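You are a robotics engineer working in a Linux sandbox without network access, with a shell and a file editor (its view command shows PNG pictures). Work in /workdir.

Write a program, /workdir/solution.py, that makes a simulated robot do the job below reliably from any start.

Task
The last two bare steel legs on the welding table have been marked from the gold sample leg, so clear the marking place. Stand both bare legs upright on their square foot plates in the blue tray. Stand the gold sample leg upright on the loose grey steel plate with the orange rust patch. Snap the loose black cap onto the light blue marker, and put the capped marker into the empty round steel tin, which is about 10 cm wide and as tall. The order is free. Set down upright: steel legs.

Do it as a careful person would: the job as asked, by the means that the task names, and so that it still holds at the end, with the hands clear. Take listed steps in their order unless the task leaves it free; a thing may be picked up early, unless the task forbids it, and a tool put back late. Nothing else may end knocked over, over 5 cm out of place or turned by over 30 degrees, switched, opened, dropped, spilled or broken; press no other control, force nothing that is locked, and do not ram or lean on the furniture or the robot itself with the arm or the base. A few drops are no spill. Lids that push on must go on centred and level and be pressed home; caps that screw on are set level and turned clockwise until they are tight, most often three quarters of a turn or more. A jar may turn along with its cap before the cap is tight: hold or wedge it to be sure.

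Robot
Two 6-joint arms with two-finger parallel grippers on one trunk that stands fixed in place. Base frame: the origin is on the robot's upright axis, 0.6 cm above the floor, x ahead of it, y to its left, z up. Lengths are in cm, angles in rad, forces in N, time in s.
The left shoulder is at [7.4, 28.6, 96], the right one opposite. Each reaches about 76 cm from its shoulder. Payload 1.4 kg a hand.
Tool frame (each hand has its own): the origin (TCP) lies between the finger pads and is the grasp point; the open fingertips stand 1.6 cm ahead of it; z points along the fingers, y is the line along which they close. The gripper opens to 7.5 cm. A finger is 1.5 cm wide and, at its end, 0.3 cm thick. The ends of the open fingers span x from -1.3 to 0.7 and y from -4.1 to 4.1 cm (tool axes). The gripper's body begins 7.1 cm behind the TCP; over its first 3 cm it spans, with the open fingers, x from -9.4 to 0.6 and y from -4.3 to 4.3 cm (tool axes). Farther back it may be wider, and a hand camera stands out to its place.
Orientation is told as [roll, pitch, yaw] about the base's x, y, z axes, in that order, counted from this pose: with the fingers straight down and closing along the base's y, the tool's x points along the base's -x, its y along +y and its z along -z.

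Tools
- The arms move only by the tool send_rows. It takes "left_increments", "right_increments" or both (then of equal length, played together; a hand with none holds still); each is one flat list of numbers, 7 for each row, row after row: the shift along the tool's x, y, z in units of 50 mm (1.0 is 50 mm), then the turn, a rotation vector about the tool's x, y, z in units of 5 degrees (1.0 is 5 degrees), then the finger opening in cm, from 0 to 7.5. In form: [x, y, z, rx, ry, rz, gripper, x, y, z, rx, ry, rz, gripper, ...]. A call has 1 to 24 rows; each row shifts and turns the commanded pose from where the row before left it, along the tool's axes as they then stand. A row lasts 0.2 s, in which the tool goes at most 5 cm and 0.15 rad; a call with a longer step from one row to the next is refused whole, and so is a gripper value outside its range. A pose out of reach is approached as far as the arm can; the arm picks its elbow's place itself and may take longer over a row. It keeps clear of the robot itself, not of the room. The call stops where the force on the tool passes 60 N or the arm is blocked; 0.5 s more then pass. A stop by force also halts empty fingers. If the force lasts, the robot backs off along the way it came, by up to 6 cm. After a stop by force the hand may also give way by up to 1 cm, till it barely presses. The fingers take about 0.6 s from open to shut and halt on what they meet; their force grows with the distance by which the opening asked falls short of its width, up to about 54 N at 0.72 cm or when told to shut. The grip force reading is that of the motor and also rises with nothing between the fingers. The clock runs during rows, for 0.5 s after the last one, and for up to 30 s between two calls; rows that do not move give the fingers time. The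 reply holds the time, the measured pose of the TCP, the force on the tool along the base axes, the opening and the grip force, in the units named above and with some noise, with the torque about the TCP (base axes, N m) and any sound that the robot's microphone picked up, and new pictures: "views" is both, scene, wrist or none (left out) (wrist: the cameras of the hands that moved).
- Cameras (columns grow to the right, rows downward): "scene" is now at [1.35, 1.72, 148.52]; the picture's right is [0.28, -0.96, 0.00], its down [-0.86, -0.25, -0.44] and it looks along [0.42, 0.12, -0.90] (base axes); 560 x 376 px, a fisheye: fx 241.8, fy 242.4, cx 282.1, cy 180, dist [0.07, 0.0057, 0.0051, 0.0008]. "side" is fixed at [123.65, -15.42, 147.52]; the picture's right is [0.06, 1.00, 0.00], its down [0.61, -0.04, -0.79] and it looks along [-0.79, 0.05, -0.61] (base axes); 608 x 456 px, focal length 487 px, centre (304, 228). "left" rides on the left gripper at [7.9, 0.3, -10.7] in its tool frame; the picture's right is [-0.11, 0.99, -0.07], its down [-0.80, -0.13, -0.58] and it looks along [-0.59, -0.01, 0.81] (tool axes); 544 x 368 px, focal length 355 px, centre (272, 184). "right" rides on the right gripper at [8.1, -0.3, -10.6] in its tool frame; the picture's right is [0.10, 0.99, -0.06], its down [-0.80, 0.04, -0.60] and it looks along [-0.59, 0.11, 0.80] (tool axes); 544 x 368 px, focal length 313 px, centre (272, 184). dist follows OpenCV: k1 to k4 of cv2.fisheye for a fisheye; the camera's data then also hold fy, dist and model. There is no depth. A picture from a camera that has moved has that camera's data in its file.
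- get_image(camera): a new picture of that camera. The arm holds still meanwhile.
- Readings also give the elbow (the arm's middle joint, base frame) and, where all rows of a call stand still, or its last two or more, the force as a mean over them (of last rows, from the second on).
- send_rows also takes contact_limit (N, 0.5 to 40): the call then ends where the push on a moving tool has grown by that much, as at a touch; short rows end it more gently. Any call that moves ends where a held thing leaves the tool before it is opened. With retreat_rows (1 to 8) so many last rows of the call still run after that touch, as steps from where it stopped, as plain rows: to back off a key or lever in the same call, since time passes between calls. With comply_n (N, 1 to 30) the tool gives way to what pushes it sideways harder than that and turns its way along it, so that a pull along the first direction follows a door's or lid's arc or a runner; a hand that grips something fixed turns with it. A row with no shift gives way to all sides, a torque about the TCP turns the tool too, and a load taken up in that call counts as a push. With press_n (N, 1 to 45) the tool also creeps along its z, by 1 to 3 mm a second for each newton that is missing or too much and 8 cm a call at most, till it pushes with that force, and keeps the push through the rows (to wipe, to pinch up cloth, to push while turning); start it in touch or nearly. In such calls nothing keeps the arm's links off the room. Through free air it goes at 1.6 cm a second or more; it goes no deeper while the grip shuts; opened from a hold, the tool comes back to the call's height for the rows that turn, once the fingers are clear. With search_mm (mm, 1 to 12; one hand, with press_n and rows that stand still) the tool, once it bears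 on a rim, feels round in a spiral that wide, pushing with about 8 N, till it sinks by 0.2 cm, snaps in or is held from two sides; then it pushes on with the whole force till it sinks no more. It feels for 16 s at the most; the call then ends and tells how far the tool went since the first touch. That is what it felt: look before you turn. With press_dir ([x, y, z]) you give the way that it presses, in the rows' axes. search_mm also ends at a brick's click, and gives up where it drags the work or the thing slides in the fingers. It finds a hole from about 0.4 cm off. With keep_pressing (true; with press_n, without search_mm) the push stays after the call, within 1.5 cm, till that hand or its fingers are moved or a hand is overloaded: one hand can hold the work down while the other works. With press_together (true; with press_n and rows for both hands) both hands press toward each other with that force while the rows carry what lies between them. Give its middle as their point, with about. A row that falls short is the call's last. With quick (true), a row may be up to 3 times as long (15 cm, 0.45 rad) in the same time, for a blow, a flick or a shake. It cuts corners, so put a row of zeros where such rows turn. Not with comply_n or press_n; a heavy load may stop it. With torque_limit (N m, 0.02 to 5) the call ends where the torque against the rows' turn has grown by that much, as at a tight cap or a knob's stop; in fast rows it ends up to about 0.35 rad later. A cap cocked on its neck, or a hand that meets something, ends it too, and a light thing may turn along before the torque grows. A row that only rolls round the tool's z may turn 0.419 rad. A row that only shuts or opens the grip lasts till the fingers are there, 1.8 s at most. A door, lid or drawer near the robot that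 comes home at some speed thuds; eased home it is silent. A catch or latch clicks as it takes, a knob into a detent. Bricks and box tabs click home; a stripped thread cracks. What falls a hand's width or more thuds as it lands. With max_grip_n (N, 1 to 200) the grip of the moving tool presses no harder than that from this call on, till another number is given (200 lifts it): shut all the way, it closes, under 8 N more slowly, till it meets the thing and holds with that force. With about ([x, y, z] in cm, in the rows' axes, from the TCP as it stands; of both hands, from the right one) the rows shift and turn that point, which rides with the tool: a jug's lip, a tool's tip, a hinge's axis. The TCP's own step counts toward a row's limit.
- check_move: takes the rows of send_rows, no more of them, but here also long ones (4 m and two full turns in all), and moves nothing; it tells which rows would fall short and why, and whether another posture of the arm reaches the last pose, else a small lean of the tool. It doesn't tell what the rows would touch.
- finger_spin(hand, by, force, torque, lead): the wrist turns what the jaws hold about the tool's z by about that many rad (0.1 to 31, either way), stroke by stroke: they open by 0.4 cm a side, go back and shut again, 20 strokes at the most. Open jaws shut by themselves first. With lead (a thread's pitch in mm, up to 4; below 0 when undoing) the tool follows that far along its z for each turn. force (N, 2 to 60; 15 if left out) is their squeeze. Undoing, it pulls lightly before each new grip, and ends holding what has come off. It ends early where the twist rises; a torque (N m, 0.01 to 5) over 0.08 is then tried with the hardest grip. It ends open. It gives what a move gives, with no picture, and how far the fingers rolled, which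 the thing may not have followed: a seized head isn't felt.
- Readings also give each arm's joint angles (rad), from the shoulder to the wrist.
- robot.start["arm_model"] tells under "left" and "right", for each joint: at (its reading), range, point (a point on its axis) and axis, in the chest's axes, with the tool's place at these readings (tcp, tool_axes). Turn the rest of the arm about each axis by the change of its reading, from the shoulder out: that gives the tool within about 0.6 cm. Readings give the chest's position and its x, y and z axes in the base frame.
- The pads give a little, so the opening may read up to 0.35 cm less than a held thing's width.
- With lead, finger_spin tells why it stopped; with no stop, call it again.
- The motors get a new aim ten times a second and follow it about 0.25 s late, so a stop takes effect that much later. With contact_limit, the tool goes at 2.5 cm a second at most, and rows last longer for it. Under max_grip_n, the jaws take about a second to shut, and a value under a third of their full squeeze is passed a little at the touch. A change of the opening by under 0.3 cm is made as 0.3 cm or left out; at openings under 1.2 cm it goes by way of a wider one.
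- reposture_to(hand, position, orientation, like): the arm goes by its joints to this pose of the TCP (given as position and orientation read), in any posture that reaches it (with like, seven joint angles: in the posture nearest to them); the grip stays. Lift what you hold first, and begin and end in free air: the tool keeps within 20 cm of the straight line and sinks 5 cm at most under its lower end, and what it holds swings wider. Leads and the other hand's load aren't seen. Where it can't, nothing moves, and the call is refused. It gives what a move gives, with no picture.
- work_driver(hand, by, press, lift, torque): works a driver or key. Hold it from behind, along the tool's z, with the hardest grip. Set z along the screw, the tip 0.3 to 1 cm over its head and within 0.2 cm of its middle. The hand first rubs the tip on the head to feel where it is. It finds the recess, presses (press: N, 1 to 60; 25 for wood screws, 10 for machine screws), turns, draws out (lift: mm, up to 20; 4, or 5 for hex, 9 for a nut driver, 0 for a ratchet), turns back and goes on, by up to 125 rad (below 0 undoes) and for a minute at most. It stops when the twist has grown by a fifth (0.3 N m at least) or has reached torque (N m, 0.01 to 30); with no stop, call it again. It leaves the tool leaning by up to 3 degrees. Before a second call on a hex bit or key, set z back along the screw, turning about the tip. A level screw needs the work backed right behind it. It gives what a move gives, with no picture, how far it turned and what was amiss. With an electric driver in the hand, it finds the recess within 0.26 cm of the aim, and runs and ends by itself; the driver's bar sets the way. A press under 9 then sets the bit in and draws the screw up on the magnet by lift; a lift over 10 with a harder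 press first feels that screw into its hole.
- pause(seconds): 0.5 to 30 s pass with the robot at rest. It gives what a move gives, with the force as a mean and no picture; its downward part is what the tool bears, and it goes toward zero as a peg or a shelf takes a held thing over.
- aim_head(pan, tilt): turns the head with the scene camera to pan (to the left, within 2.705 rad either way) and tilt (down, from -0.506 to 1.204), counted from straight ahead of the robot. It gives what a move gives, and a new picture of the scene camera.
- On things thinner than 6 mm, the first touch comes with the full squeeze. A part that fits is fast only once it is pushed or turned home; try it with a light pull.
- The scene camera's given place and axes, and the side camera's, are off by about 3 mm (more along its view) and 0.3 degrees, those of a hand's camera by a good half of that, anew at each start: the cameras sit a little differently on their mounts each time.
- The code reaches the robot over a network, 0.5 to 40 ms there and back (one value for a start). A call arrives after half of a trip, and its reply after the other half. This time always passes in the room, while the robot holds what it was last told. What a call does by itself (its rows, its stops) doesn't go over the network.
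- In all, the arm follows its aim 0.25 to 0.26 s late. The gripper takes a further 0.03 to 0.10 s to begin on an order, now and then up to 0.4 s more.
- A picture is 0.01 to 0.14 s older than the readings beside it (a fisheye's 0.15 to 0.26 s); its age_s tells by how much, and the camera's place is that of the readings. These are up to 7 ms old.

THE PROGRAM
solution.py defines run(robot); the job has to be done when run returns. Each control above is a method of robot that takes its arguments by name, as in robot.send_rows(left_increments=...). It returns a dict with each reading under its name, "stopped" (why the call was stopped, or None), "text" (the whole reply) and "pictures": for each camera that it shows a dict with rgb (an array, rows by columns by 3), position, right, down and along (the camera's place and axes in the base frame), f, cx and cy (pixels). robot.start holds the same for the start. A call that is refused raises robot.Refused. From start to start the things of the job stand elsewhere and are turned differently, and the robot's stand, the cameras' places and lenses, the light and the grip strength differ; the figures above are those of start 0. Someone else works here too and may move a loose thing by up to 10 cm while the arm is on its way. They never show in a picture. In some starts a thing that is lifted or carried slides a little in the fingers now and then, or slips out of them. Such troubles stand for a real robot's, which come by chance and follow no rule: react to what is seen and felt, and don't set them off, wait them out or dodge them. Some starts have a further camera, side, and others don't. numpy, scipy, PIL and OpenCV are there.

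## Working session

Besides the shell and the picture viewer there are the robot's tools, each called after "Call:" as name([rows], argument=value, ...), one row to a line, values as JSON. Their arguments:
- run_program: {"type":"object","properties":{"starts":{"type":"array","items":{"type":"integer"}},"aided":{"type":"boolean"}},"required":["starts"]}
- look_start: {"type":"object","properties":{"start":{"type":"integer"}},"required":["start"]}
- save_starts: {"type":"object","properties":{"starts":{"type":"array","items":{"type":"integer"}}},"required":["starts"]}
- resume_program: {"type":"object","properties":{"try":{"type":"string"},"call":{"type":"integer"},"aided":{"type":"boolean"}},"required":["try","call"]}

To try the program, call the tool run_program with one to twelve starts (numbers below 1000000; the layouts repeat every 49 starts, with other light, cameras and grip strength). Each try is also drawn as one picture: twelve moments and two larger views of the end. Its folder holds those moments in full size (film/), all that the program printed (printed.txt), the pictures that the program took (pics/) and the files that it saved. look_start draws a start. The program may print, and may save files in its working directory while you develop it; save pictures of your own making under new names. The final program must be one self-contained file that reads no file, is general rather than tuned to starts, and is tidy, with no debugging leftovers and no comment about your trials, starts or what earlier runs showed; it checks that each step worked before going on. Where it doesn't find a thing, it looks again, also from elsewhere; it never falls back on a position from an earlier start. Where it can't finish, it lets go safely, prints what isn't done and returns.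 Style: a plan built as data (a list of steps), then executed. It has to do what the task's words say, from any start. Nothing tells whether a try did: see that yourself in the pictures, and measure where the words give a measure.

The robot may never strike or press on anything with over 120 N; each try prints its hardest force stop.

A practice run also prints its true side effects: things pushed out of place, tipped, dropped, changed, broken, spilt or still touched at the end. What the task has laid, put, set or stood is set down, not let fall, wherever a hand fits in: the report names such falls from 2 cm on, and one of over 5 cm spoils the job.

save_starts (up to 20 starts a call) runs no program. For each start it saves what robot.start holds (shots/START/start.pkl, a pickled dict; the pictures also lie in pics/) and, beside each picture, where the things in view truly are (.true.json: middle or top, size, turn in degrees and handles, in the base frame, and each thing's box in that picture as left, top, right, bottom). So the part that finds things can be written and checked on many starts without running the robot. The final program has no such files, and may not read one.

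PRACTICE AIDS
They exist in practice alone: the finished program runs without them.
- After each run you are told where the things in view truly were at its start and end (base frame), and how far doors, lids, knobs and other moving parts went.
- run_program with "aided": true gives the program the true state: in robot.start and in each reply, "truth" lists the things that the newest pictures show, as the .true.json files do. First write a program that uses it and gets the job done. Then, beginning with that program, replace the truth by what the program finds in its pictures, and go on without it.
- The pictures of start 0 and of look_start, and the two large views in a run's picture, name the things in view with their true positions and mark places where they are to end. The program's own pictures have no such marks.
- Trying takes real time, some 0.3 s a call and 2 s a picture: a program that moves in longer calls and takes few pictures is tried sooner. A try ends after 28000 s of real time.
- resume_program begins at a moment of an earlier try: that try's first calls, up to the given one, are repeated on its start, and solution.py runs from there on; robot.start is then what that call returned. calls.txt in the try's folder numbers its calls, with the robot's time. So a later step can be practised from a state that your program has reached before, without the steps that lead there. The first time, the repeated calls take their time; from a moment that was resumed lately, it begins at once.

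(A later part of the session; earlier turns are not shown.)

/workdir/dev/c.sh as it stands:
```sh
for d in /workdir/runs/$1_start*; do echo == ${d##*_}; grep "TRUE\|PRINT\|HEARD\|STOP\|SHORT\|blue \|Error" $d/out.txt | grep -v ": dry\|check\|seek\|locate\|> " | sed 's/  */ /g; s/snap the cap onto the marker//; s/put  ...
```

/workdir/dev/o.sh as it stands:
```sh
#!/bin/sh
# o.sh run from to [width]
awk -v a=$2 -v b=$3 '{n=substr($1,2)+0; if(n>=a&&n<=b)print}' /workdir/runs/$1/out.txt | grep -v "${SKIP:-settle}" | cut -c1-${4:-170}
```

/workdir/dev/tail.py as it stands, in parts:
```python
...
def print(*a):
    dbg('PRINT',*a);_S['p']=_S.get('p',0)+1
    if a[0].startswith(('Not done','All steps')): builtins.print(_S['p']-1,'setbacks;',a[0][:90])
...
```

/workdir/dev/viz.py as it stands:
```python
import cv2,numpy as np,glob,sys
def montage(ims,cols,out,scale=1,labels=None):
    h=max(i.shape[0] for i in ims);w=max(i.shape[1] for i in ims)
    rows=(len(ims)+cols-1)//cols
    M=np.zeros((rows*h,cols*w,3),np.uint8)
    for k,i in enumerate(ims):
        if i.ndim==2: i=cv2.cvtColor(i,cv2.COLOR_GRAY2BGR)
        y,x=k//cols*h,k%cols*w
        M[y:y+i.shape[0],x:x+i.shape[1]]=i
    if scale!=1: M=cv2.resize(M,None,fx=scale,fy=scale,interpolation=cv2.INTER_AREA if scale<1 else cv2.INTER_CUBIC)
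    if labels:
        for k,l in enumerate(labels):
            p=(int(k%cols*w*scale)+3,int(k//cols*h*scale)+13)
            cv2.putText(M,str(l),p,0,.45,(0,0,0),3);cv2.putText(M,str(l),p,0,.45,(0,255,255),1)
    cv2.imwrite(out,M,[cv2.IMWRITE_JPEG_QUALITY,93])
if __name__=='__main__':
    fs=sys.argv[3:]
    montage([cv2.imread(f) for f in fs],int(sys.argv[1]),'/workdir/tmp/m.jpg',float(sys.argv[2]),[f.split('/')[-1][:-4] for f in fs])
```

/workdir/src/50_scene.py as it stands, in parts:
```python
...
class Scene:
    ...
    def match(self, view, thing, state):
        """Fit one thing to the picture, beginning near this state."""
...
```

Call:
run_program(starts=[272,256,286,268,269,271,274,275,276,277], aided=true)

```text
start 272: the program crashed; ended at 2220 s after 851 calls; force stops 0; side effects: leg work is still touched; marker/cap is still touched; picture: runs/026_start272/film.png
truly, at the start (base frame, cm): fresh steel leg middle [3.7, -67.6, 81.9], turned -66.0 degrees; blue steel tray top [26.7, -77.2, 73.2], turned -82.0 degrees; marked steel leg middle [65.6, -57.0, 81.9], turned 48.0 degrees; gold sample leg middle [4.8, -89.0, 81.9], turned -1.0 degrees; rusty plate middle [5.2, -46.6, 73.2], turned -173.0 degrees; marker middle [18.4, -50.4, 73.6], turned -158.0 degrees; quench tin middle [51.7, -32.2, 78.0], turned 61.0 degrees; marker cap middle [25.7, -42.6, 73.7], turned -176.0 degrees; blue steel tray middle [26.7, -77.2, 75.0], turned -82.0 degrees
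truly, at the end (base frame, cm): fresh steel leg middle [28.0, -11.7, 112.8], turned -180.0 degrees; blue steel tray top [28.6, -76.5, 73.2], turned -87.0 degrees; marked steel leg middle [31.6, -82.5, 82.3], turned 2.0 degrees; gold sample leg middle [4.8, -89.0, 81.9], turned -1.0 degrees; rusty plate middle [5.2, -46.6, 73.2], turned -173.0 degrees; marker middle [18.4, -50.4, 73.6], turned -158.0 degrees; quench tin middle [51.7, -32.2, 78.0], turned 61.0 degrees; marker cap middle [28.0, 5.0, 106.6], turned 0.0 degrees
truly, parts that move: torch trigger slides from 0 (shut) to 5 (open) mm: -0 at the start, -0 to -0 on the way, -0 at the end; drill chuck turns from 0 (shut) to 360 (open) degrees: 0 at the start, 0 to 0 on the way, 0 at the end; drill quill slides from 0 (shut) to 53 (open) mm: -0 at the start, -0 to -0 on the way, -0 at the end; drill switch turns from 0 (shut) to 90 (open) degrees: 0 at the start, 0 to 0 on the way, 0 at the end; drill feed lever turns from 0 (shut) to 150 (open) degrees: -0 at the start, -0 to -0 on the way, -0 at the end
Traceback (most recent call last):
  File "solution.py", line 2224, in run
    try: _run(robot)
         ~~~~^^^^^^^
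  File "solution.py", line 2120, in run
    tries = [work_at(job, step) for step in steps]
             ~~~~~~~^^^^^^^^^^^
  File "solution.py", line 2107, in work_at
    step.do(*step.arguments)
    ~~~~~~~^^^^^^^^^^^^^^^^^
  File "solution.py", line 2184, in g
    r=f(s,*a,**k)
  File "solution.py", line 2048, in cap_marker
    Joint(self.scene, marker, cap).make()
    ~~~~~~~~~~~~~~~~~~~~~~~~~~~~~~~~~~~^^
  File "solution.py", line 1980, in make
    self.line_up()
    ~~~~~~~~~~~~^^
  File "solution.py", line 1914, in line_up
    self.arm.settle(0.2)
    ~~~~~~~~~~~~~~~^^^^^
  File "solution.py", line 2184, in g
    r=f(s,*a,**k)
  File "solution.py", line 966, in settle
    self.send([jog, jog, self.goal])
    ~~~~~~~~~^^^^^^^^^^^^^^^^^^^^^^^
  File "solution.py", line 927, in send
    self.link.drive({self: np.vstack([straight(a, b, 4.4) for a, b in zip(stations, stations[1:])])})
    ~~~~~~~~~~~~~~~^^^^^^^^^^^^^^^^^^^^^^^^^^^^^^^^^^^^^^^^^^^^^^^^^^^^^^^^^^^^^^^^^^^^^^^^^^^^^^^^^^
  File "solution.py", line 830, in drive
    reply = self.call("send_rows", **{arm.side + "_increments": arm.rows(poses[first:first + 24])
  File "solution.py", line 2138, in call
    if _S['n']>850: raise RuntimeError('too many calls')
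                    ^^^^^^^^^^^^^^^^^^^^^^^^^^^^^^^^^^^^
RuntimeError: too many calls

start 256: the program ran to its end; ended at 893 s after 386 calls; force stops 0; side effects: none; picture: runs/026_start256/film.png
truly, at the start (base frame, cm): fresh steel leg middle [27.2, -58.4, 80.8], turned -125.0 degrees; blue steel tray top [55.1, -50.1, 72.2], turned -136.0 degrees; marked steel leg middle [74.3, -20.7, 80.8], turned -32.0 degrees; gold sample leg middle [34.8, -83.5, 80.8], turned -127.0 degrees; rusty plate middle [13.9, -49.8, 72.2], turned 47.0 degrees; marker middle [26.1, -37.4, 72.6], turned -132.0 degrees; quench tin middle [37.6, -11.1, 76.9], turned 14.0 degrees; marker cap middle [29.3, -24.1, 72.6], turned -142.0 degrees; blue steel tray middle [55.1, -50.1, 73.9], turned -136.0 degrees
truly, at the end (base frame, cm): fresh steel leg middle [51.3, -54.7, 81.2], turned -136.0 degrees; blue steel tray top [55.1, -50.1, 72.2], turned -136.0 degrees; marked steel leg middle [58.0, -44.8, 81.2], turned -136.0 degrees; gold sample leg middle [13.3, -50.5, 81.3], turned 142.0 degrees; rusty plate middle [13.9, -49.9, 72.2], turned 47.0 degrees; marker middle [36.8, -10.1, 78.6], turned 124.0 degrees; quench tin middle [37.6, -10.9, 76.9], turned 14.0 degrees; tape scrap middle [-13.0, -73.8, 72.1], its own corners [[-13.1, -71.6, 71.9], [-15.0, -74.6, 72.4], [-13.0, -75.9, 72.4], [-11.1, -72.9, 71.9]], 100% lying open; slotted angle iron middle [-0.8, -86.8, 73.2], turned -108.0 degrees
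truly, parts that move: drill chuck turns from 0 (shut) to 360 (open) degrees: 0 at the start, 0 to 0 on the way, 0 at the end
1 setbacks; All steps are done.

start 286: the program ran to its end; ended at 860 s after 357 calls; force stops 0; side effects: none; picture: runs/026_start286/film.png
truly, at the start (base frame, cm): fresh steel leg middle [29.6, -46.0, 80.8], turned 62.0 degrees; blue steel tray top [61.2, -45.6, 72.1], turned 45.0 degrees; marked steel leg middle [73.9, -5.0, 80.8], turned 43.0 degrees; gold sample leg middle [33.0, -60.1, 80.8], turned 135.0 degrees; rusty plate middle [18.2, -35.2, 72.1], turned 113.0 degrees; marker middle [33.9, -30.4, 72.5], turned -118.0 degrees; quench tin middle [45.7, -6.8, 76.9], turned -4.0 degrees; marker cap middle [31.7, -20.1, 72.6], turned -136.0 degrees
truly, at the end (base frame, cm): fresh steel leg middle [54.6, -47.3, 81.2], turned 45.0 degrees; blue steel tray top [61.2, -45.6, 72.1], turned 45.0 degrees; marked steel leg middle [63.5, -39.4, 81.2], turned -44.0 degrees; gold sample leg middle [18.0, -35.2, 81.3], turned 113.0 degrees; rusty plate middle [18.2, -35.2, 72.1], turned 113.0 degrees; marker middle [45.5, -6.9, 77.5], turned -154.0 degrees; quench tin middle [45.8, -7.0, 76.9], turned -4.0 degrees; tape scrap middle [-5.7, -73.6, 72.0], its own corners [[-6.0, -71.5, 71.9], [-7.6, -74.7, 72.4], [-5.4, -75.7, 72.4], [-3.9, -72.6, 71.9]], 100% lying open; slotted angle iron middle [3.7, -84.1, 73.1], turned -73.0 degrees
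truly, parts that move: torch trigger slides from 0 (shut) to 5 (open) mm: -0 at the start, -0 to -0 on the way, -0 at the end; drill chuck turns from 0 (shut) to 360 (open) degrees: 0 at the start, 0 to 0 on the way, 0 at the end; drill quill slides from 0 (shut) to 53 (open) mm: -0 at the start, -0 to -0 on the way, -0 at the end; drill switch turns from 0 (shut) to 90 (open) degrees: 0 at the start, 0 to 0 on the way, 0 at the end; drill feed lever turns from 0 (shut) to 150 (open) degrees: -0 at the start, -0 to -0 on the way, -0 at the end
0 setbacks; All steps are done.

start 268: the program ran to its end; ended at 735 s after 332 calls; force stops 0; side effects: none; picture: runs/026_start268/film.png
truly, at the start (base frame, cm): fresh steel leg middle [56.0, -19.5, 81.5], turned -28.0 degrees; blue steel tray top [68.7, 5.6, 72.9], turned -86.0 degrees; marked steel leg middle [46.0, 36.6, 81.5], turned -118.0 degrees; gold sample leg middle [76.8, -27.2, 81.5], turned -122.0 degrees; rusty plate middle [32.7, -17.2, 72.9], turned -6.0 degrees; marker middle [40.6, -3.5, 73.3], turned -83.0 degrees; quench tin middle [40.8, 16.7, 77.6], turned 83.0 degrees; marker cap middle [33.0, 4.2, 73.4], turned -86.0 degrees; tape scrap middle [50.4, -58.8, 72.8], its own corners [[48.6, -57.6, 72.7], [50.0, -60.8, 73.1], [52.2, -59.9, 73.1], [50.8, -56.6, 72.7]], 100% lying open
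truly, at the end (base frame, cm): fresh steel leg middle [66.6, -0.5, 81.9], turned 4.0 degrees; blue steel tray top [68.7, 5.6, 72.9], turned -86.0 degrees; marked steel leg middle [68.4, 11.4, 81.9], turned -86.0 degrees; gold sample leg middle [32.5, -17.3, 82.0], turned -6.0 degrees; rusty plate middle [32.7, -17.2, 72.9], turned -6.0 degrees; marker middle [41.2, 18.0, 79.4], turned -8.0 degrees; quench tin middle [41.0, 16.8, 77.6], turned 83.0 degrees
truly, parts that move: drill switch turns from 0 (shut) to 90 (open) degrees: 0 at the start, 0 to 0 on the way, 0 at the end; torch trigger slides from 0 (shut) to 5 (open) mm: -0 at the start, -0 to -0 on the way, -0 at the end; drill chuck turns from 0 (shut) to 360 (open) degrees: 0 at the start, 0 to 0 on the way, 0 at the end; drill quill slides from 0 (shut) to 53 (open) mm: -0 at the start, -0 to -0 on the way, -0 at the end
0 setbacks; All steps are done.

start 269: the program ran to its end; ended at 827 s after 363 calls; force stops 0; side effects: none; picture: runs/026_start269/film.png
truly, at the start (base frame, cm): fresh steel leg middle [61.5, -29.8, 81.4], turned 81.0 degrees; blue steel tray top [65.3, -5.8, 72.8], turned 0.0 degrees; marked steel leg middle [47.7, 29.1, 81.4], turned -160.0 degrees; gold sample leg middle [81.1, -37.2, 81.4], turned -114.0 degrees; rusty plate middle [25.5, -24.6, 72.8], turned -141.0 degrees; marker middle [41.6, -12.2, 73.2], turned -93.0 degrees; quench tin middle [26.8, 10.3, 77.5], turned 159.0 degrees; marker cap middle [32.9, -5.7, 73.2], turned -87.0 degrees; tape scrap middle [49.2, -68.9, 72.7], its own corners [[47.4, -67.7, 72.5], [48.8, -71.0, 73.0], [51.0, -70.1, 73.0], [49.6, -66.8, 72.5]], 100% lying open
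truly, at the end (base frame, cm): fresh steel leg middle [71.6, -8.8, 81.8], turned 90.0 degrees; blue steel tray top [65.3, -5.8, 72.8], turned 0.0 degrees; marked steel leg middle [59.9, -5.9, 81.8], turned 180.0 degrees; gold sample leg middle [25.5, -24.7, 81.9], turned 38.0 degrees; rusty plate middle [25.5, -24.6, 72.8], turned -141.0 degrees; marker middle [26.1, 8.5, 79.7], turned -90.0 degrees; quench tin middle [26.8, 10.3, 77.5], turned 159.0 degrees
truly, parts that move: drill switch turns from 0 (shut) to 90 (open) degrees: 0 at the start, 0 to 0 on the way, 0 at the end; drill chuck turns from 0 (shut) to 360 (open) degrees: 0 at the start, 0 to 0 on the way, 0 at the end; drill quill slides from 0 (shut) to 53 (open) mm: -0 at the start, -0 to -0 on the way, -0 at the end; drill feed lever turns from 0 (shut) to 150 (open) degrees: -0 at the start, -0 to -0 on the way, -0 at the end
0 setbacks; All steps are done.

start 271: the program ran to its end; ended at 808 s after 370 calls; force stops 0; side effects: none; picture: runs/026_start271/film.png
truly, at the start (base frame, cm): fresh steel leg middle [55.5, -17.5, 81.4], turned -138.0 degrees; blue steel tray top [64.9, 11.5, 72.7], turned 81.0 degrees; marked steel leg middle [45.3, 39.5, 81.4], turned -121.0 degrees; gold sample leg middle [81.1, -19.1, 81.4], turned -2.0 degrees; rusty plate middle [28.3, -14.9, 72.7], turned -71.0 degrees; marker middle [41.2, 0.6, 73.1], turned -92.0 degrees; quench tin middle [23.2, 21.3, 77.5], turned 97.0 degrees; marker cap middle [33.0, 5.1, 73.2], turned -84.0 degrees; tape scrap middle [52.7, -57.1, 72.6], its own corners [[50.8, -56.0, 72.5], [52.4, -59.2, 72.9], [54.5, -58.2, 72.9], [53.0, -55.0, 72.5]], 100% lying open
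truly, at the end (base frame, cm): fresh steel leg middle [67.4, 4.6, 81.8], turned -98.0 degrees; blue steel tray top [64.9, 11.5, 72.7], turned 81.0 degrees; marked steel leg middle [63.2, 17.7, 81.8], turned -98.0 degrees; gold sample leg middle [28.2, -14.9, 81.9], turned 108.0 degrees; rusty plate middle [28.3, -14.9, 72.7], turned -71.0 degrees; marker middle [23.3, 20.4, 79.1], turned -77.0 degrees; quench tin middle [23.3, 21.3, 77.5], turned 96.0 degrees
truly, parts that move: drill switch turns from 0 (shut) to 90 (open) degrees: 0 at the start, 0 to 0 on the way, 0 at the end; torch trigger slides from 0 (shut) to 5 (open) mm: -0 at the start, -0 to -0 on the way, -0 at the end; drill chuck turns from 0 (shut) to 360 (open) degrees: 0 at the start, 0 to 0 on the way, 0 at the end; drill feed lever turns from 0 (shut) to 150 (open) degrees: -0 at the start, -0 to -0 on the way, -0 at the end; drill quill slides from 0 (shut) to 53 (open) mm: -0 at the start, -0 to -0 on the way, -0 at the end
1 setbacks; All steps are done.

start 274: the program ran to its end; ended at 783 s after 358 calls; force stops 0; side effects: none; picture: runs/026_start274/film.png
truly, at the start (base frame, cm): fresh steel leg middle [55.5, -31.6, 80.2], turned 89.0 degrees; blue steel tray top [65.8, 1.7, 71.5], turned -98.0 degrees; marked steel leg middle [44.3, 30.8, 80.2], turned 71.0 degrees; gold sample leg middle [75.3, -32.6, 80.2], turned -48.0 degrees; rusty plate middle [30.2, -22.4, 71.5], turned -74.0 degrees; marker middle [46.2, -13.1, 71.9], turned -94.0 degrees; quench tin middle [31.8, 13.5, 76.3], turned 148.0 degrees; marker cap middle [37.4, -6.9, 72.0], turned -84.0 degrees
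truly, at the end (base frame, cm): fresh steel leg middle [61.8, -3.8, 80.6], turned 82.0 degrees; blue steel tray top [65.8, 1.7, 71.5], turned -98.0 degrees; marked steel leg middle [63.8, 8.0, 80.6], turned -7.0 degrees; gold sample leg middle [30.4, -22.3, 80.7], turned 106.0 degrees; rusty plate middle [30.2, -22.4, 71.5], turned -74.0 degrees; marker middle [31.2, 12.2, 78.0], turned -12.0 degrees; quench tin middle [31.7, 13.0, 76.3], turned 148.0 degrees
truly, parts that move: drill switch turns from 0 (shut) to 90 (open) degrees: 0 at the start, 0 to 0 on the way, 0 at the end; drill chuck turns from 0 (shut) to 360 (open) degrees: 0 at the start, 0 to 0 on the way, 0 at the end; torch trigger slides from 0 (shut) to 5 (open) mm: -0 at the start, -0 to -0 on the way, -0 at the end; drill quill slides from 0 (shut) to 53 (open) mm: -0 at the start, -0 to -0 on the way, -0 at the end
1 setbacks; All steps are done.

start 275: the program ran to its end; ended at 812 s after 345 calls; force stops 0; side effects: none; picture: runs/026_start275/film.png
truly, at the start (base frame, cm): fresh steel leg middle [57.1, -26.6, 81.2], turned -93.0 degrees; blue steel tray top [68.8, 1.2, 72.6], turned -87.0 degrees; marked steel leg middle [52.9, 27.2, 81.2], turned -45.0 degrees; gold sample leg middle [72.9, -25.3, 81.2], turned 126.0 degrees; rusty plate middle [37.4, -26.6, 72.6], turned 10.0 degrees; marker middle [44.9, -7.1, 73.0], turned -72.0 degrees; quench tin middle [29.8, 9.1, 77.3], turned -71.0 degrees; marker cap middle [34.6, -1.9, 73.0], turned -83.0 degrees
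truly, at the end (base frame, cm): fresh steel leg middle [66.2, -4.9, 81.6], turned -87.0 degrees; blue steel tray top [68.8, 1.2, 72.6], turned -87.0 degrees; marked steel leg middle [65.3, 7.0, 81.6], turned -87.0 degrees; gold sample leg middle [36.6, -26.8, 81.7], turned 99.0 degrees; rusty plate middle [37.4, -26.9, 72.6], turned 9.0 degrees; marker middle [29.6, 6.7, 79.7], turned -87.0 degrees; quench tin middle [29.8, 9.1, 77.3], turned -71.0 degrees
truly, parts that move: drill switch turns from 0 (shut) to 90 (open) degrees: 0 at the start, 0 to 0 on the way, 0 at the end; drill chuck turns from 0 (shut) to 360 (open) degrees: 0 at the start, 0 to 0 on the way, 0 at the end; drill feed lever turns from 0 (shut) to 150 (open) degrees: -0 at the start, -0 to -0 on the way, -0 at the end; torch trigger slides from 0 (shut) to 5 (open) mm: -0 at the start, -0 to -0 on the way, -0 at the end; drill quill slides from 0 (shut) to 53 (open) mm: -0 at the start, -0 to -0 on the way, -0 at the end
0 setbacks; All steps are done.

start 276: the program ran to its end; ended at 807 s after 344 calls; force stops 0; side effects: none; picture: runs/026_start276/film.png
truly, at the start (base frame, cm): fresh steel leg middle [53.8, -29.2, 81.3], turned -100.0 degrees; blue steel tray top [69.6, -2.4, 72.7], turned 125.0 degrees; marked steel leg middle [50.7, 33.4, 81.3], turned -132.0 degrees; gold sample leg middle [71.8, -34.6, 81.3], turned -126.0 degrees; rusty plate middle [31.6, -19.2, 72.7], turned -96.0 degrees; marker middle [43.7, -6.8, 73.1], turned -108.0 degrees; quench tin middle [27.2, 18.8, 77.4], turned 18.0 degrees; marker cap middle [37.4, 1.8, 73.1], turned -91.0 degrees; tape scrap middle [49.5, -62.4, 72.6], its own corners [[47.8, -61.1, 72.4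], [48.9, -64.4, 72.9], [51.2, -63.7, 72.9], [50.1, -60.3, 72.4]], 100% lying open
truly, at the end (base frame, cm): fresh steel leg middle [70.9, -8.9, 81.7], turned -54.0 degrees; blue steel tray top [69.6, -2.4, 72.7], turned 125.0 degrees; marked steel leg middle [66.0, 2.0, 81.7], turned -144.0 degrees; gold sample leg middle [31.3, -19.7, 81.8], turned -96.0 degrees; rusty plate middle [31.6, -19.2, 72.7], turned -96.0 degrees; marker middle [27.5, 17.8, 79.1], turned -78.0 degrees; quench tin middle [27.3, 18.8, 77.4], turned 18.0 degrees
truly, parts that move: torch trigger slides from 0 (shut) to 5 (open) mm: -0 at the start, -0 to -0 on the way, -0 at the end; drill switch turns from 0 (shut) to 90 (open) degrees: 0 at the start, 0 to 0 on the way, 0 at the end; drill chuck turns from 0 (shut) to 360 (open) degrees: 0 at the start, 0 to 0 on the way, 0 at the end; drill quill slides from 0 (shut) to 53 (open) mm: -0 at the start, -0 to -0 on the way, -0 at the end; drill feed lever turns from 0 (shut) to 150 (open) degrees: -0 at the start, -0 to -0 on the way, -0 at the end
0 setbacks; All steps are done.

start 277: the program ran to its end; ended at 826 s after 350 calls; force stops 0; side effects: none; picture: runs/026_start277/film.png
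truly, at the start (base frame, cm): fresh steel leg middle [54.4, -28.9, 80.6], turned -40.0 degrees; blue steel tray top [62.3, 5.7, 71.9], turned 100.0 degrees; marked steel leg middle [43.7, 34.8, 80.6], turned 64.0 degrees; gold sample leg middle [68.4, -22.6, 80.6], turned 136.0 degrees; rusty plate middle [28.0, -28.0, 71.9], turned -121.0 degrees; marker middle [40.8, -7.3, 72.3], turned -75.0 degrees; quench tin middle [40.8, 7.5, 76.7], turned -159.0 degrees; marker cap middle [32.9, 0.9, 72.4], turned -89.0 degrees; tape scrap middle [47.1, -62.9, 71.8], its own corners [[45.3, -61.6, 71.7], [46.6, -64.9, 72.2], [48.8, -64.1, 72.2], [47.6, -60.8, 71.7]], 100% lying open
truly, at the end (base frame, cm): fresh steel leg middle [60.6, -0.8, 81.0], turned 11.0 degrees; blue steel tray top [62.3, 5.7, 71.9], turned 100.0 degrees; marked steel leg middle [61.6, 11.0, 81.0], turned -80.0 degrees; gold sample leg middle [27.8, -28.3, 81.1], turned 148.0 degrees; rusty plate middle [28.0, -28.0, 71.9], turned -121.0 degrees; marker middle [41.1, 8.7, 78.4], turned -35.0 degrees; quench tin middle [40.8, 7.5, 76.7], turned -159.0 degrees
truly, parts that move: drill switch turns from 0 (shut) to 90 (open) degrees: 0 at the start, 0 to 0 on the way, 0 at the end; torch trigger slides from 0 (shut) to 5 (open) mm: -0 at the start, -0 to -0 on the way, -0 at the end; drill chuck turns from 0 (shut) to 360 (open) degrees: 0 at the start, 0 to 0 on the way, 0 at the end
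0 setbacks; All steps are done.
```

```bash
cd /workdir && sh dev/c.sh 026 | grep -v "blue\|press \|All steps" | awk '{k=$0; sub(/^\[[0-9]*\]/,"",k); if(k!=p) print; p=k}' | cut -c1-100; sh dev/o.sh 026_start272 0 330 300 | grep "> take\|> put\|> cal\|PRINT\|moved\|[0-9]t[0-9]\|fingers 0\|marker [^|]*e[1-9][0-9]" | sed 's/  */ /g' | cut -c1-160 | head -60
```

```text
== start256
[246] enter 7 True off 0.11 [5.64 0.14 0.23] e [ 0.13 0.2 -0.02] 
[252] HEARD snap 15.0
[316] PRINT gold leg on the rusty plate: the gold leg slid in the fingers
== start268
[191] enter 9 True off 0.27 [ 5.64 -0.12 0.36] e [ 0.12 0.08 -0.35] 
[200] HEARD snap 22.5
== start269
[218] enter 8 True off 0.22 [ 5.6 -0.17 0.28] e [ 0.22 -0.09 0.2 ] 
[227] HEARD snap 22.5
== start271
[62] STOP stopped in row 5 (left hand): the held thing left the tool; the commanded pose is now the 
[63] PRINT first bare leg in the tray: stopped in row 5 (left hand): the held thing left the tool; t
[213] enter 9 True off 0.26 [ 5.6 -0.19 0.25] e [ 0.25 0.12 -0.25] 
[223] HEARD snap 25.0
== start272
[250] PRINT second bare leg in the tray: the fingers missed the second bare leg
[263] PRINT second bare leg in the tray: the second bare leg isn't seen in its place
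[339] PRINT second bare leg in the tray: the second bare leg is nowhere to be seen
[610] PRINT : the marker isn't seen before the cap
 if _S['n']>850: raise RuntimeError('too many calls')
RuntimeError: too many calls
== start274
[87] PRINT second bare leg in the tray: the second bare leg has moved
[199] enter 7 True off 0.05 [ 5.6 -0.16 0.19] e [0.13 0.05 0.06] 
[206] HEARD snap 17.5
== start275
[188] enter 7 True off 0.22 [ 5.64 -0.14 0.28] e [ 0.39 -0.17 -0.17] 
[196] HEARD snap 20.0
== start276
[224] enter 6 True off 0.24 [ 5.61 -0.19 0.32] e [ 0.18 0.19 -0.24] 
[228] HEARD snap 10.0
== start277
[235] enter 8 True off 0.11 [5.64 0.13 0.14] e [-0.17 0. -0.02] 
[245] HEARD snap 25.0
== start286
[229] enter 8 True off 0.16 [ 5.55 -0.21 0.23] e [ 0.23 -0.16 0.07] 
[238] HEARD snap 22.5
[6 16] check scene z71.2 marker 86% 0.49 e24.9/-88 | first 100% 0.58 e0.9/1 | second 87% 0.27!! e31.1/-85 | tin 100% 0.58 e0.5/0 | cap 100% 0.64 e0.9/-176 | pla
[6 16] > calibrate left
[13 48] > calibrate right
[23 83] check right z73.1 marker 52% 0.42!! e24.5/-88
[27 92] check right z73.0 marker 100% 0.34!! e24.4/-88
[30 99] check right z73.0 marker 100% 0.36!! e24.4/-88 | plate 37% 0.24!! e53.7/13
[35 111] check right z73.0 marker 100% 0.33!! e24.4/-87
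[38 119] check right z73.0 marker 100% 0.39!! e24.4/-87 | plate 41% 0.20!! e53.7/13
[40 124] check right z73.1 marker 100% 0.48 e22.1/-88 | first 14% 0.43 e0.2/0 | plate 41% 0.24!! e53.7/13
[72 215] check right z73.1 marker 25% 0.34!! e22.1/-88 | cap 100% 0.60 e0.4/2
[72 215] seek moved rusty plate by to [ 5.5 -46.62 73.05]
[72 215] seek right z73.0 marker 25% 0.34!! e22.1/-88 | cap 100% 0.60 e0.4/2 | plate 83% 0.51 e0.3/0
[97 296] check right z73.0 marker 72% 0.40!! e22.2/-88 | plate 83% 0.60 e0.4/0
[99 301] check right z73.0 marker 38% 0.32!! e22.2/-88 | plate 70% 0.58 e0.4/0
[99 301] seek moved blue tray by to [ 27.11 -77.69 72.97]
[99 301] seek right z73.0 marker 38% 0.32!! e22.2/-88 | plate 70% 0.58 e0.3/0 | tray 31% 0.54 e0.6/0
[104 315] check right z73.0 tray 61% 0.57 e0.6/0 | marker 44% 0.36!! e22.2/-88
[132 411] check right z72.9 tray 43% 0.56 e0.4/0 | marker 63% 0.38!! e22.2/-88 | plate 66% 0.49 e0.4/0
[136 424] check right z73.0 marker 83% 0.49 e22.6/-85 | plate 70% 0.58 e0.5/0
[150 478] check right z73.0 tray 69% 0.63 e0.4/0 | marker 52% 0.39!! e22.5/-85
[157 500] check right z72.9 marker 100% 0.35!! e22.6/-85 | plate 33% 0.46 e0.5/0
[160 510] seek moved gold leg by to [ 5.17 -89.45 72.93]
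[179 565] seek moved second bare leg by [2.46 1.54] to [ 62.52 -20.45 72.91]
[187 586] > take right first bare leg 
[198 605] right fingers 0 -> None at [ 66.4 -62.65 86.91] htl [-0.71 1.06 -0. ] err [0.05 0.03 0.22] lift 0.0 gap 1.60
[200 609] > put right blue tray
[211 626] check scene z72.9 tray 58% 0.58 e0.6/0 | marker 100% 0.50 e23.3/-87 | gold 100% 0.70 e0.5/0 | second 100% 0.21!! e70.3/-106t2 | tin 100% 0.59 e0.3/-1 
[231 665] check right z73.0 tray 56% 0.65 e0.6/0 | marker 30% 0.46 e23.2/-87 | gold 9% 0.48 e0.5/0 | first 91% 0.52 e0.7/0
[238 686] > take right second bare leg 
[247 701] right fingers 0 -> None at [ 58.82 -15.73 86.65] htl [-0.15 0.45 -0. ] err [-0.1 -0.04 -0.19] lift 0.0 gap 0.00
[250 707] PRINT stand the second bare leg in the tray: the fingers missed the second bare leg
[260 735] seek moved second bare leg by [1.43 0.02] to [ 60.58 -20.01 73.02]
[260 735] > take right second bare leg 
[263 741] check scene z73.0 tray 97% 0.60 e0.7/0 | marker 100% 0.52 e23.3/-89 | gold 100% 0.72 e0.6/0 | first 100% 0.56 e0.8/0 | tin 27% 0.31!! e0.5/-2 | plate 
[263 741] PRINT stand the second bare leg in the tray: the second bare leg isn't seen in its place
[283 803] check right z73.0 tray 53% 0.61 e0.7/0 | marker 22% 0.42 e23.4/-87 | first 80% 0.54 e0.7/0 | second 83% 0.33!! e19.1/-167
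```

```bash
cd /workdir/runs/026_start272; head -8 calls.txt | cut -c1-100; ls v00* v01* v1[78]*; python3 ../../dev/viz.py 3 0.8 v006_scene.jpg v040_right.jpg v136_right.jpg v179_*.jpg $(ls v18*jpg | head -1) v211_scene.jpg; grep "head pan" -m1 -r calls.txt printed.txt; sh ../../dev/o.sh 026_start272 0 22 260;  sh ../../dev/o.sh 026_start272 176 186 260
```

```text
1 5.4 s send_rows
2 8.1 s send_rows
3 13.4 s send_rows
4 16.2 s send_rows
5 16.2 s get_image
6 17.3 s get_image
7 32.7 s send_rows
8 38.1 s send_rows
v005_scene.jpg
v006_scene.jpg
v011_left.jpg
v013_left.jpg
v018_right.jpg
v172_right.jpg
v174_right.jpg
v177_right.jpg
v179_right.jpg
v182_right.jpg
v184_right.jpg
v187_right.jpg
v189_right.jpg
[5 16] check scene z72.0 
[6 16] check scene z71.2 marker 86% 0.49 e24.9/-88 | first 100% 0.58 e0.9/1 | second 87% 0.27!! e31.1/-85 | tin 100% 0.58 e0.5/0 | cap 100% 0.64 e0.9/-176 | plate 66% 0.40!! e53.7/13
[6 16] > calibrate left
[11 46] check left z71.4 first 65% 0.24!! e0.8/1 | tin 27% 0.24!! e0.4/0 | plate 100% 0.44 e53.8/10
[13 48] check left z73.1 tin 76% 0.52 e0.4/1 | cap 100% 0.58 e0.8/-177 | plate 66% 0.38!! e53.7/13
[13 48] > calibrate right
[18 70] check right z73.1 first 44% 0.20!! e0.6/1 | tin 62% 0.34!! e0.4/1
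[21 78] check right z73.1 cap 62% 0.45 e0.6/-177
  File "solution.py", line 2224, in run
    try: _run(robot)
         ~~~~^^^^^^^
  File "solution.py", line 2120, in run
    tries = [work_at(job, step) for step in steps]
             ~~~~~~~^^^^^^^^^^^
  File "solution.py", line 2107, in work_at
    step.do(*step.arguments)
    ~~~~~~~^^^^^^^^^^^^^^^^^
  File "solution.py", line 2184, in g
    r=f(s,*a,**k)
  File "solution.py", line 2048, in cap_marker
    Joint(self.scene, marker, cap).make()
    ~~~~~~~~~~~~~~~~~~~~~~~~~~~~~~~~~~~^^
  File "solution.py", line 1980, in make
    self.line_up()
    ~~~~~~~~~~~~^^
  File "solution.py", line 1914, in line_up
    ~~~~~~~~~~~~~~~^^^^^
  File "solution.py", line 2184, in g
    r=f(s,*a,**k)
    self.send([jog, jog, self.goal])
    ~~~~~~~~~^^^^^^^^^^^^^^^^^^^^^^^
  File "solution.py", line 927, in send
    self.link.drive({self: np.vstack([straight(a, b, 4.4) for a, b in zip(stations, stations[1:])])})
    ~~~~~~~~~~~~~~~^^^^^^^^^^^^^^^^^^^^^^^^^^^^^^^^^^^^^^^^^^^^^^^^^^^^^^^^^^^^^^^^^^^^^^^^^^^^^^^^^^
  File "solution.py", line 830, in drive
    reply = self.call("send_rows", **{arm.side + "_increments": arm.rows(poses[first:first + 24])
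                                      for arm, poses in ways.items()})
  File "solution.py", line 2138, in call
    if _S['n']>850: raise RuntimeError('too many calls')
                    ^^^^^^^^^^^^^^^^^^^^^^^^^^^^^^^^^^^^
RuntimeError: too many calls

[177 560] check right z73.0 second 97% 0.19!! e36.1/124 | tin 34% 0.61 e0.4/-2
[179 565] check right z73.0 first 27% 0.53 e0.3/0 | second 100% 0.37!! e36.1/124 | tin 62% 0.58 e0.3/-1
[179 565]   seek moved second bare leg by [2.46 1.54] to [ 62.52 -20.45  72.91]
[179 565]   seek right z72.9 first 27% 0.53 e0.3/0 | second 100% 0.48 e36.7/-147 | tin 62% 0.58 e0.3/-1
[179 565] > stand first bare leg blue tray
[179 565] > locate blue tray
[182 574] check right z72.9 tray 46% 0.60 e0.7/0 | gold 23% 0.57 e0.6/0
[184 579] check right z72.9 tray 75% 0.59 e0.6/0 | gold 16% 0.52 e0.7/0 | first 17% 0.49 e0.4/1
[184 579] > locate first bare leg
```

View /workdir/tmp/m.jpg

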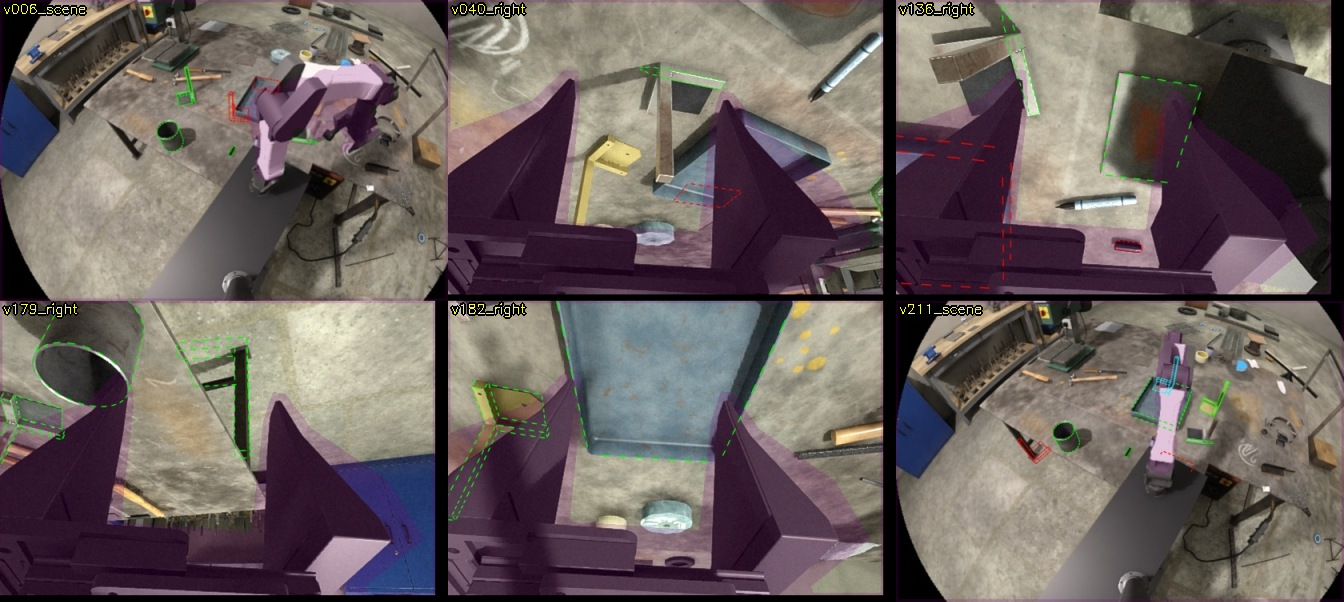

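```bash
cd /workdir; python3 - <<'E'
import glob,re,collections,numpy as np
np.set_printoptions(precision=2,suppress=True,linewidth=200)
D=collections.defaultdict(list)
for r in sorted(glob.glob('runs/02[256]_*')):
    for l in open(r+'/out.txt'):
        m=re.match(r'\[(\d+) \d+\] +(check|seek) (left|right)',l)
        if not m: continue
        for n,a,b,e,y in re.findall(r'(\w+) (\d+)% (\d\.\d+)!?!? e([\d.]+)/(-?\d+)',l):
            n={'first':'leg','second':'leg'}.get(n,n)
            if int(a)>65:
                if float(e)<1.2 and (abs(int(y))<6 or n=='cap'): D[n,'true'].append(float(b))
                elif float(e)>4: D[n,'false'].append((float(b),r[5:8]+r[-4:],m[1]))
for n in ('tray','marker','gold','leg','tin','cap','plate'):
    print(n,len(D[n,'true']),np.quantile(D[n,'true'],[.01,.05,.1,.25,.5,.9]),len(D[n,'false']),sorted(D[n,'false'])[::-1][:5])
E
```

```text
tray 503 [0.5  0.53 0.55 0.58 0.61 0.65] 2 [(0.47, '026t286', '20'), (0.45, '026t286', '22')]
marker 406 [0.27 0.48 0.58 0.63 0.65 0.68] 53 [(0.52, '025t272', '510'), (0.51, '025t272', '616'), (0.5, '026t272', '812'), (0.49, '026t272', '136'), (0.49, '025t272', '778')]
gold 451 [0.4  0.53 0.55 0.59 0.63 0.69] 21 [(0.51, '022t223', '181'), (0.48, '022t223', '20'), (0.47, '022t223', '118'), (0.37, '022t223', '186'), (0.34, '022t223', '20')]
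leg 1153 [0.43 0.47 0.48 0.52 0.55 0.62] 113 [(0.53, '026t272', '260'), (0.51, '026t272', '238'), (0.49, '026t272', '260'), (0.48, '026t272', '179'), (0.48, '025t286', '28')]
tin 421 [0.47 0.51 0.52 0.55 0.57 0.62] 0 []
cap 611 [0.29 0.33 0.36 0.49 0.56 0.63] 27 [(0.53, '022t215', '167'), (0.51, '025t272', '275'), (0.51, '022t215', '105'), (0.5, '025t272', '322'), (0.48, '022t215', '49')]
plate 287 [0.48 0.51 0.54 0.57 0.62 0.67] 30 [(0.48, '025t256', '780'), (0.47, '025t286', '171'), (0.46, '025t286', '351'), (0.44, '026t272', '11'), (0.43, '026t272', '62')]
```

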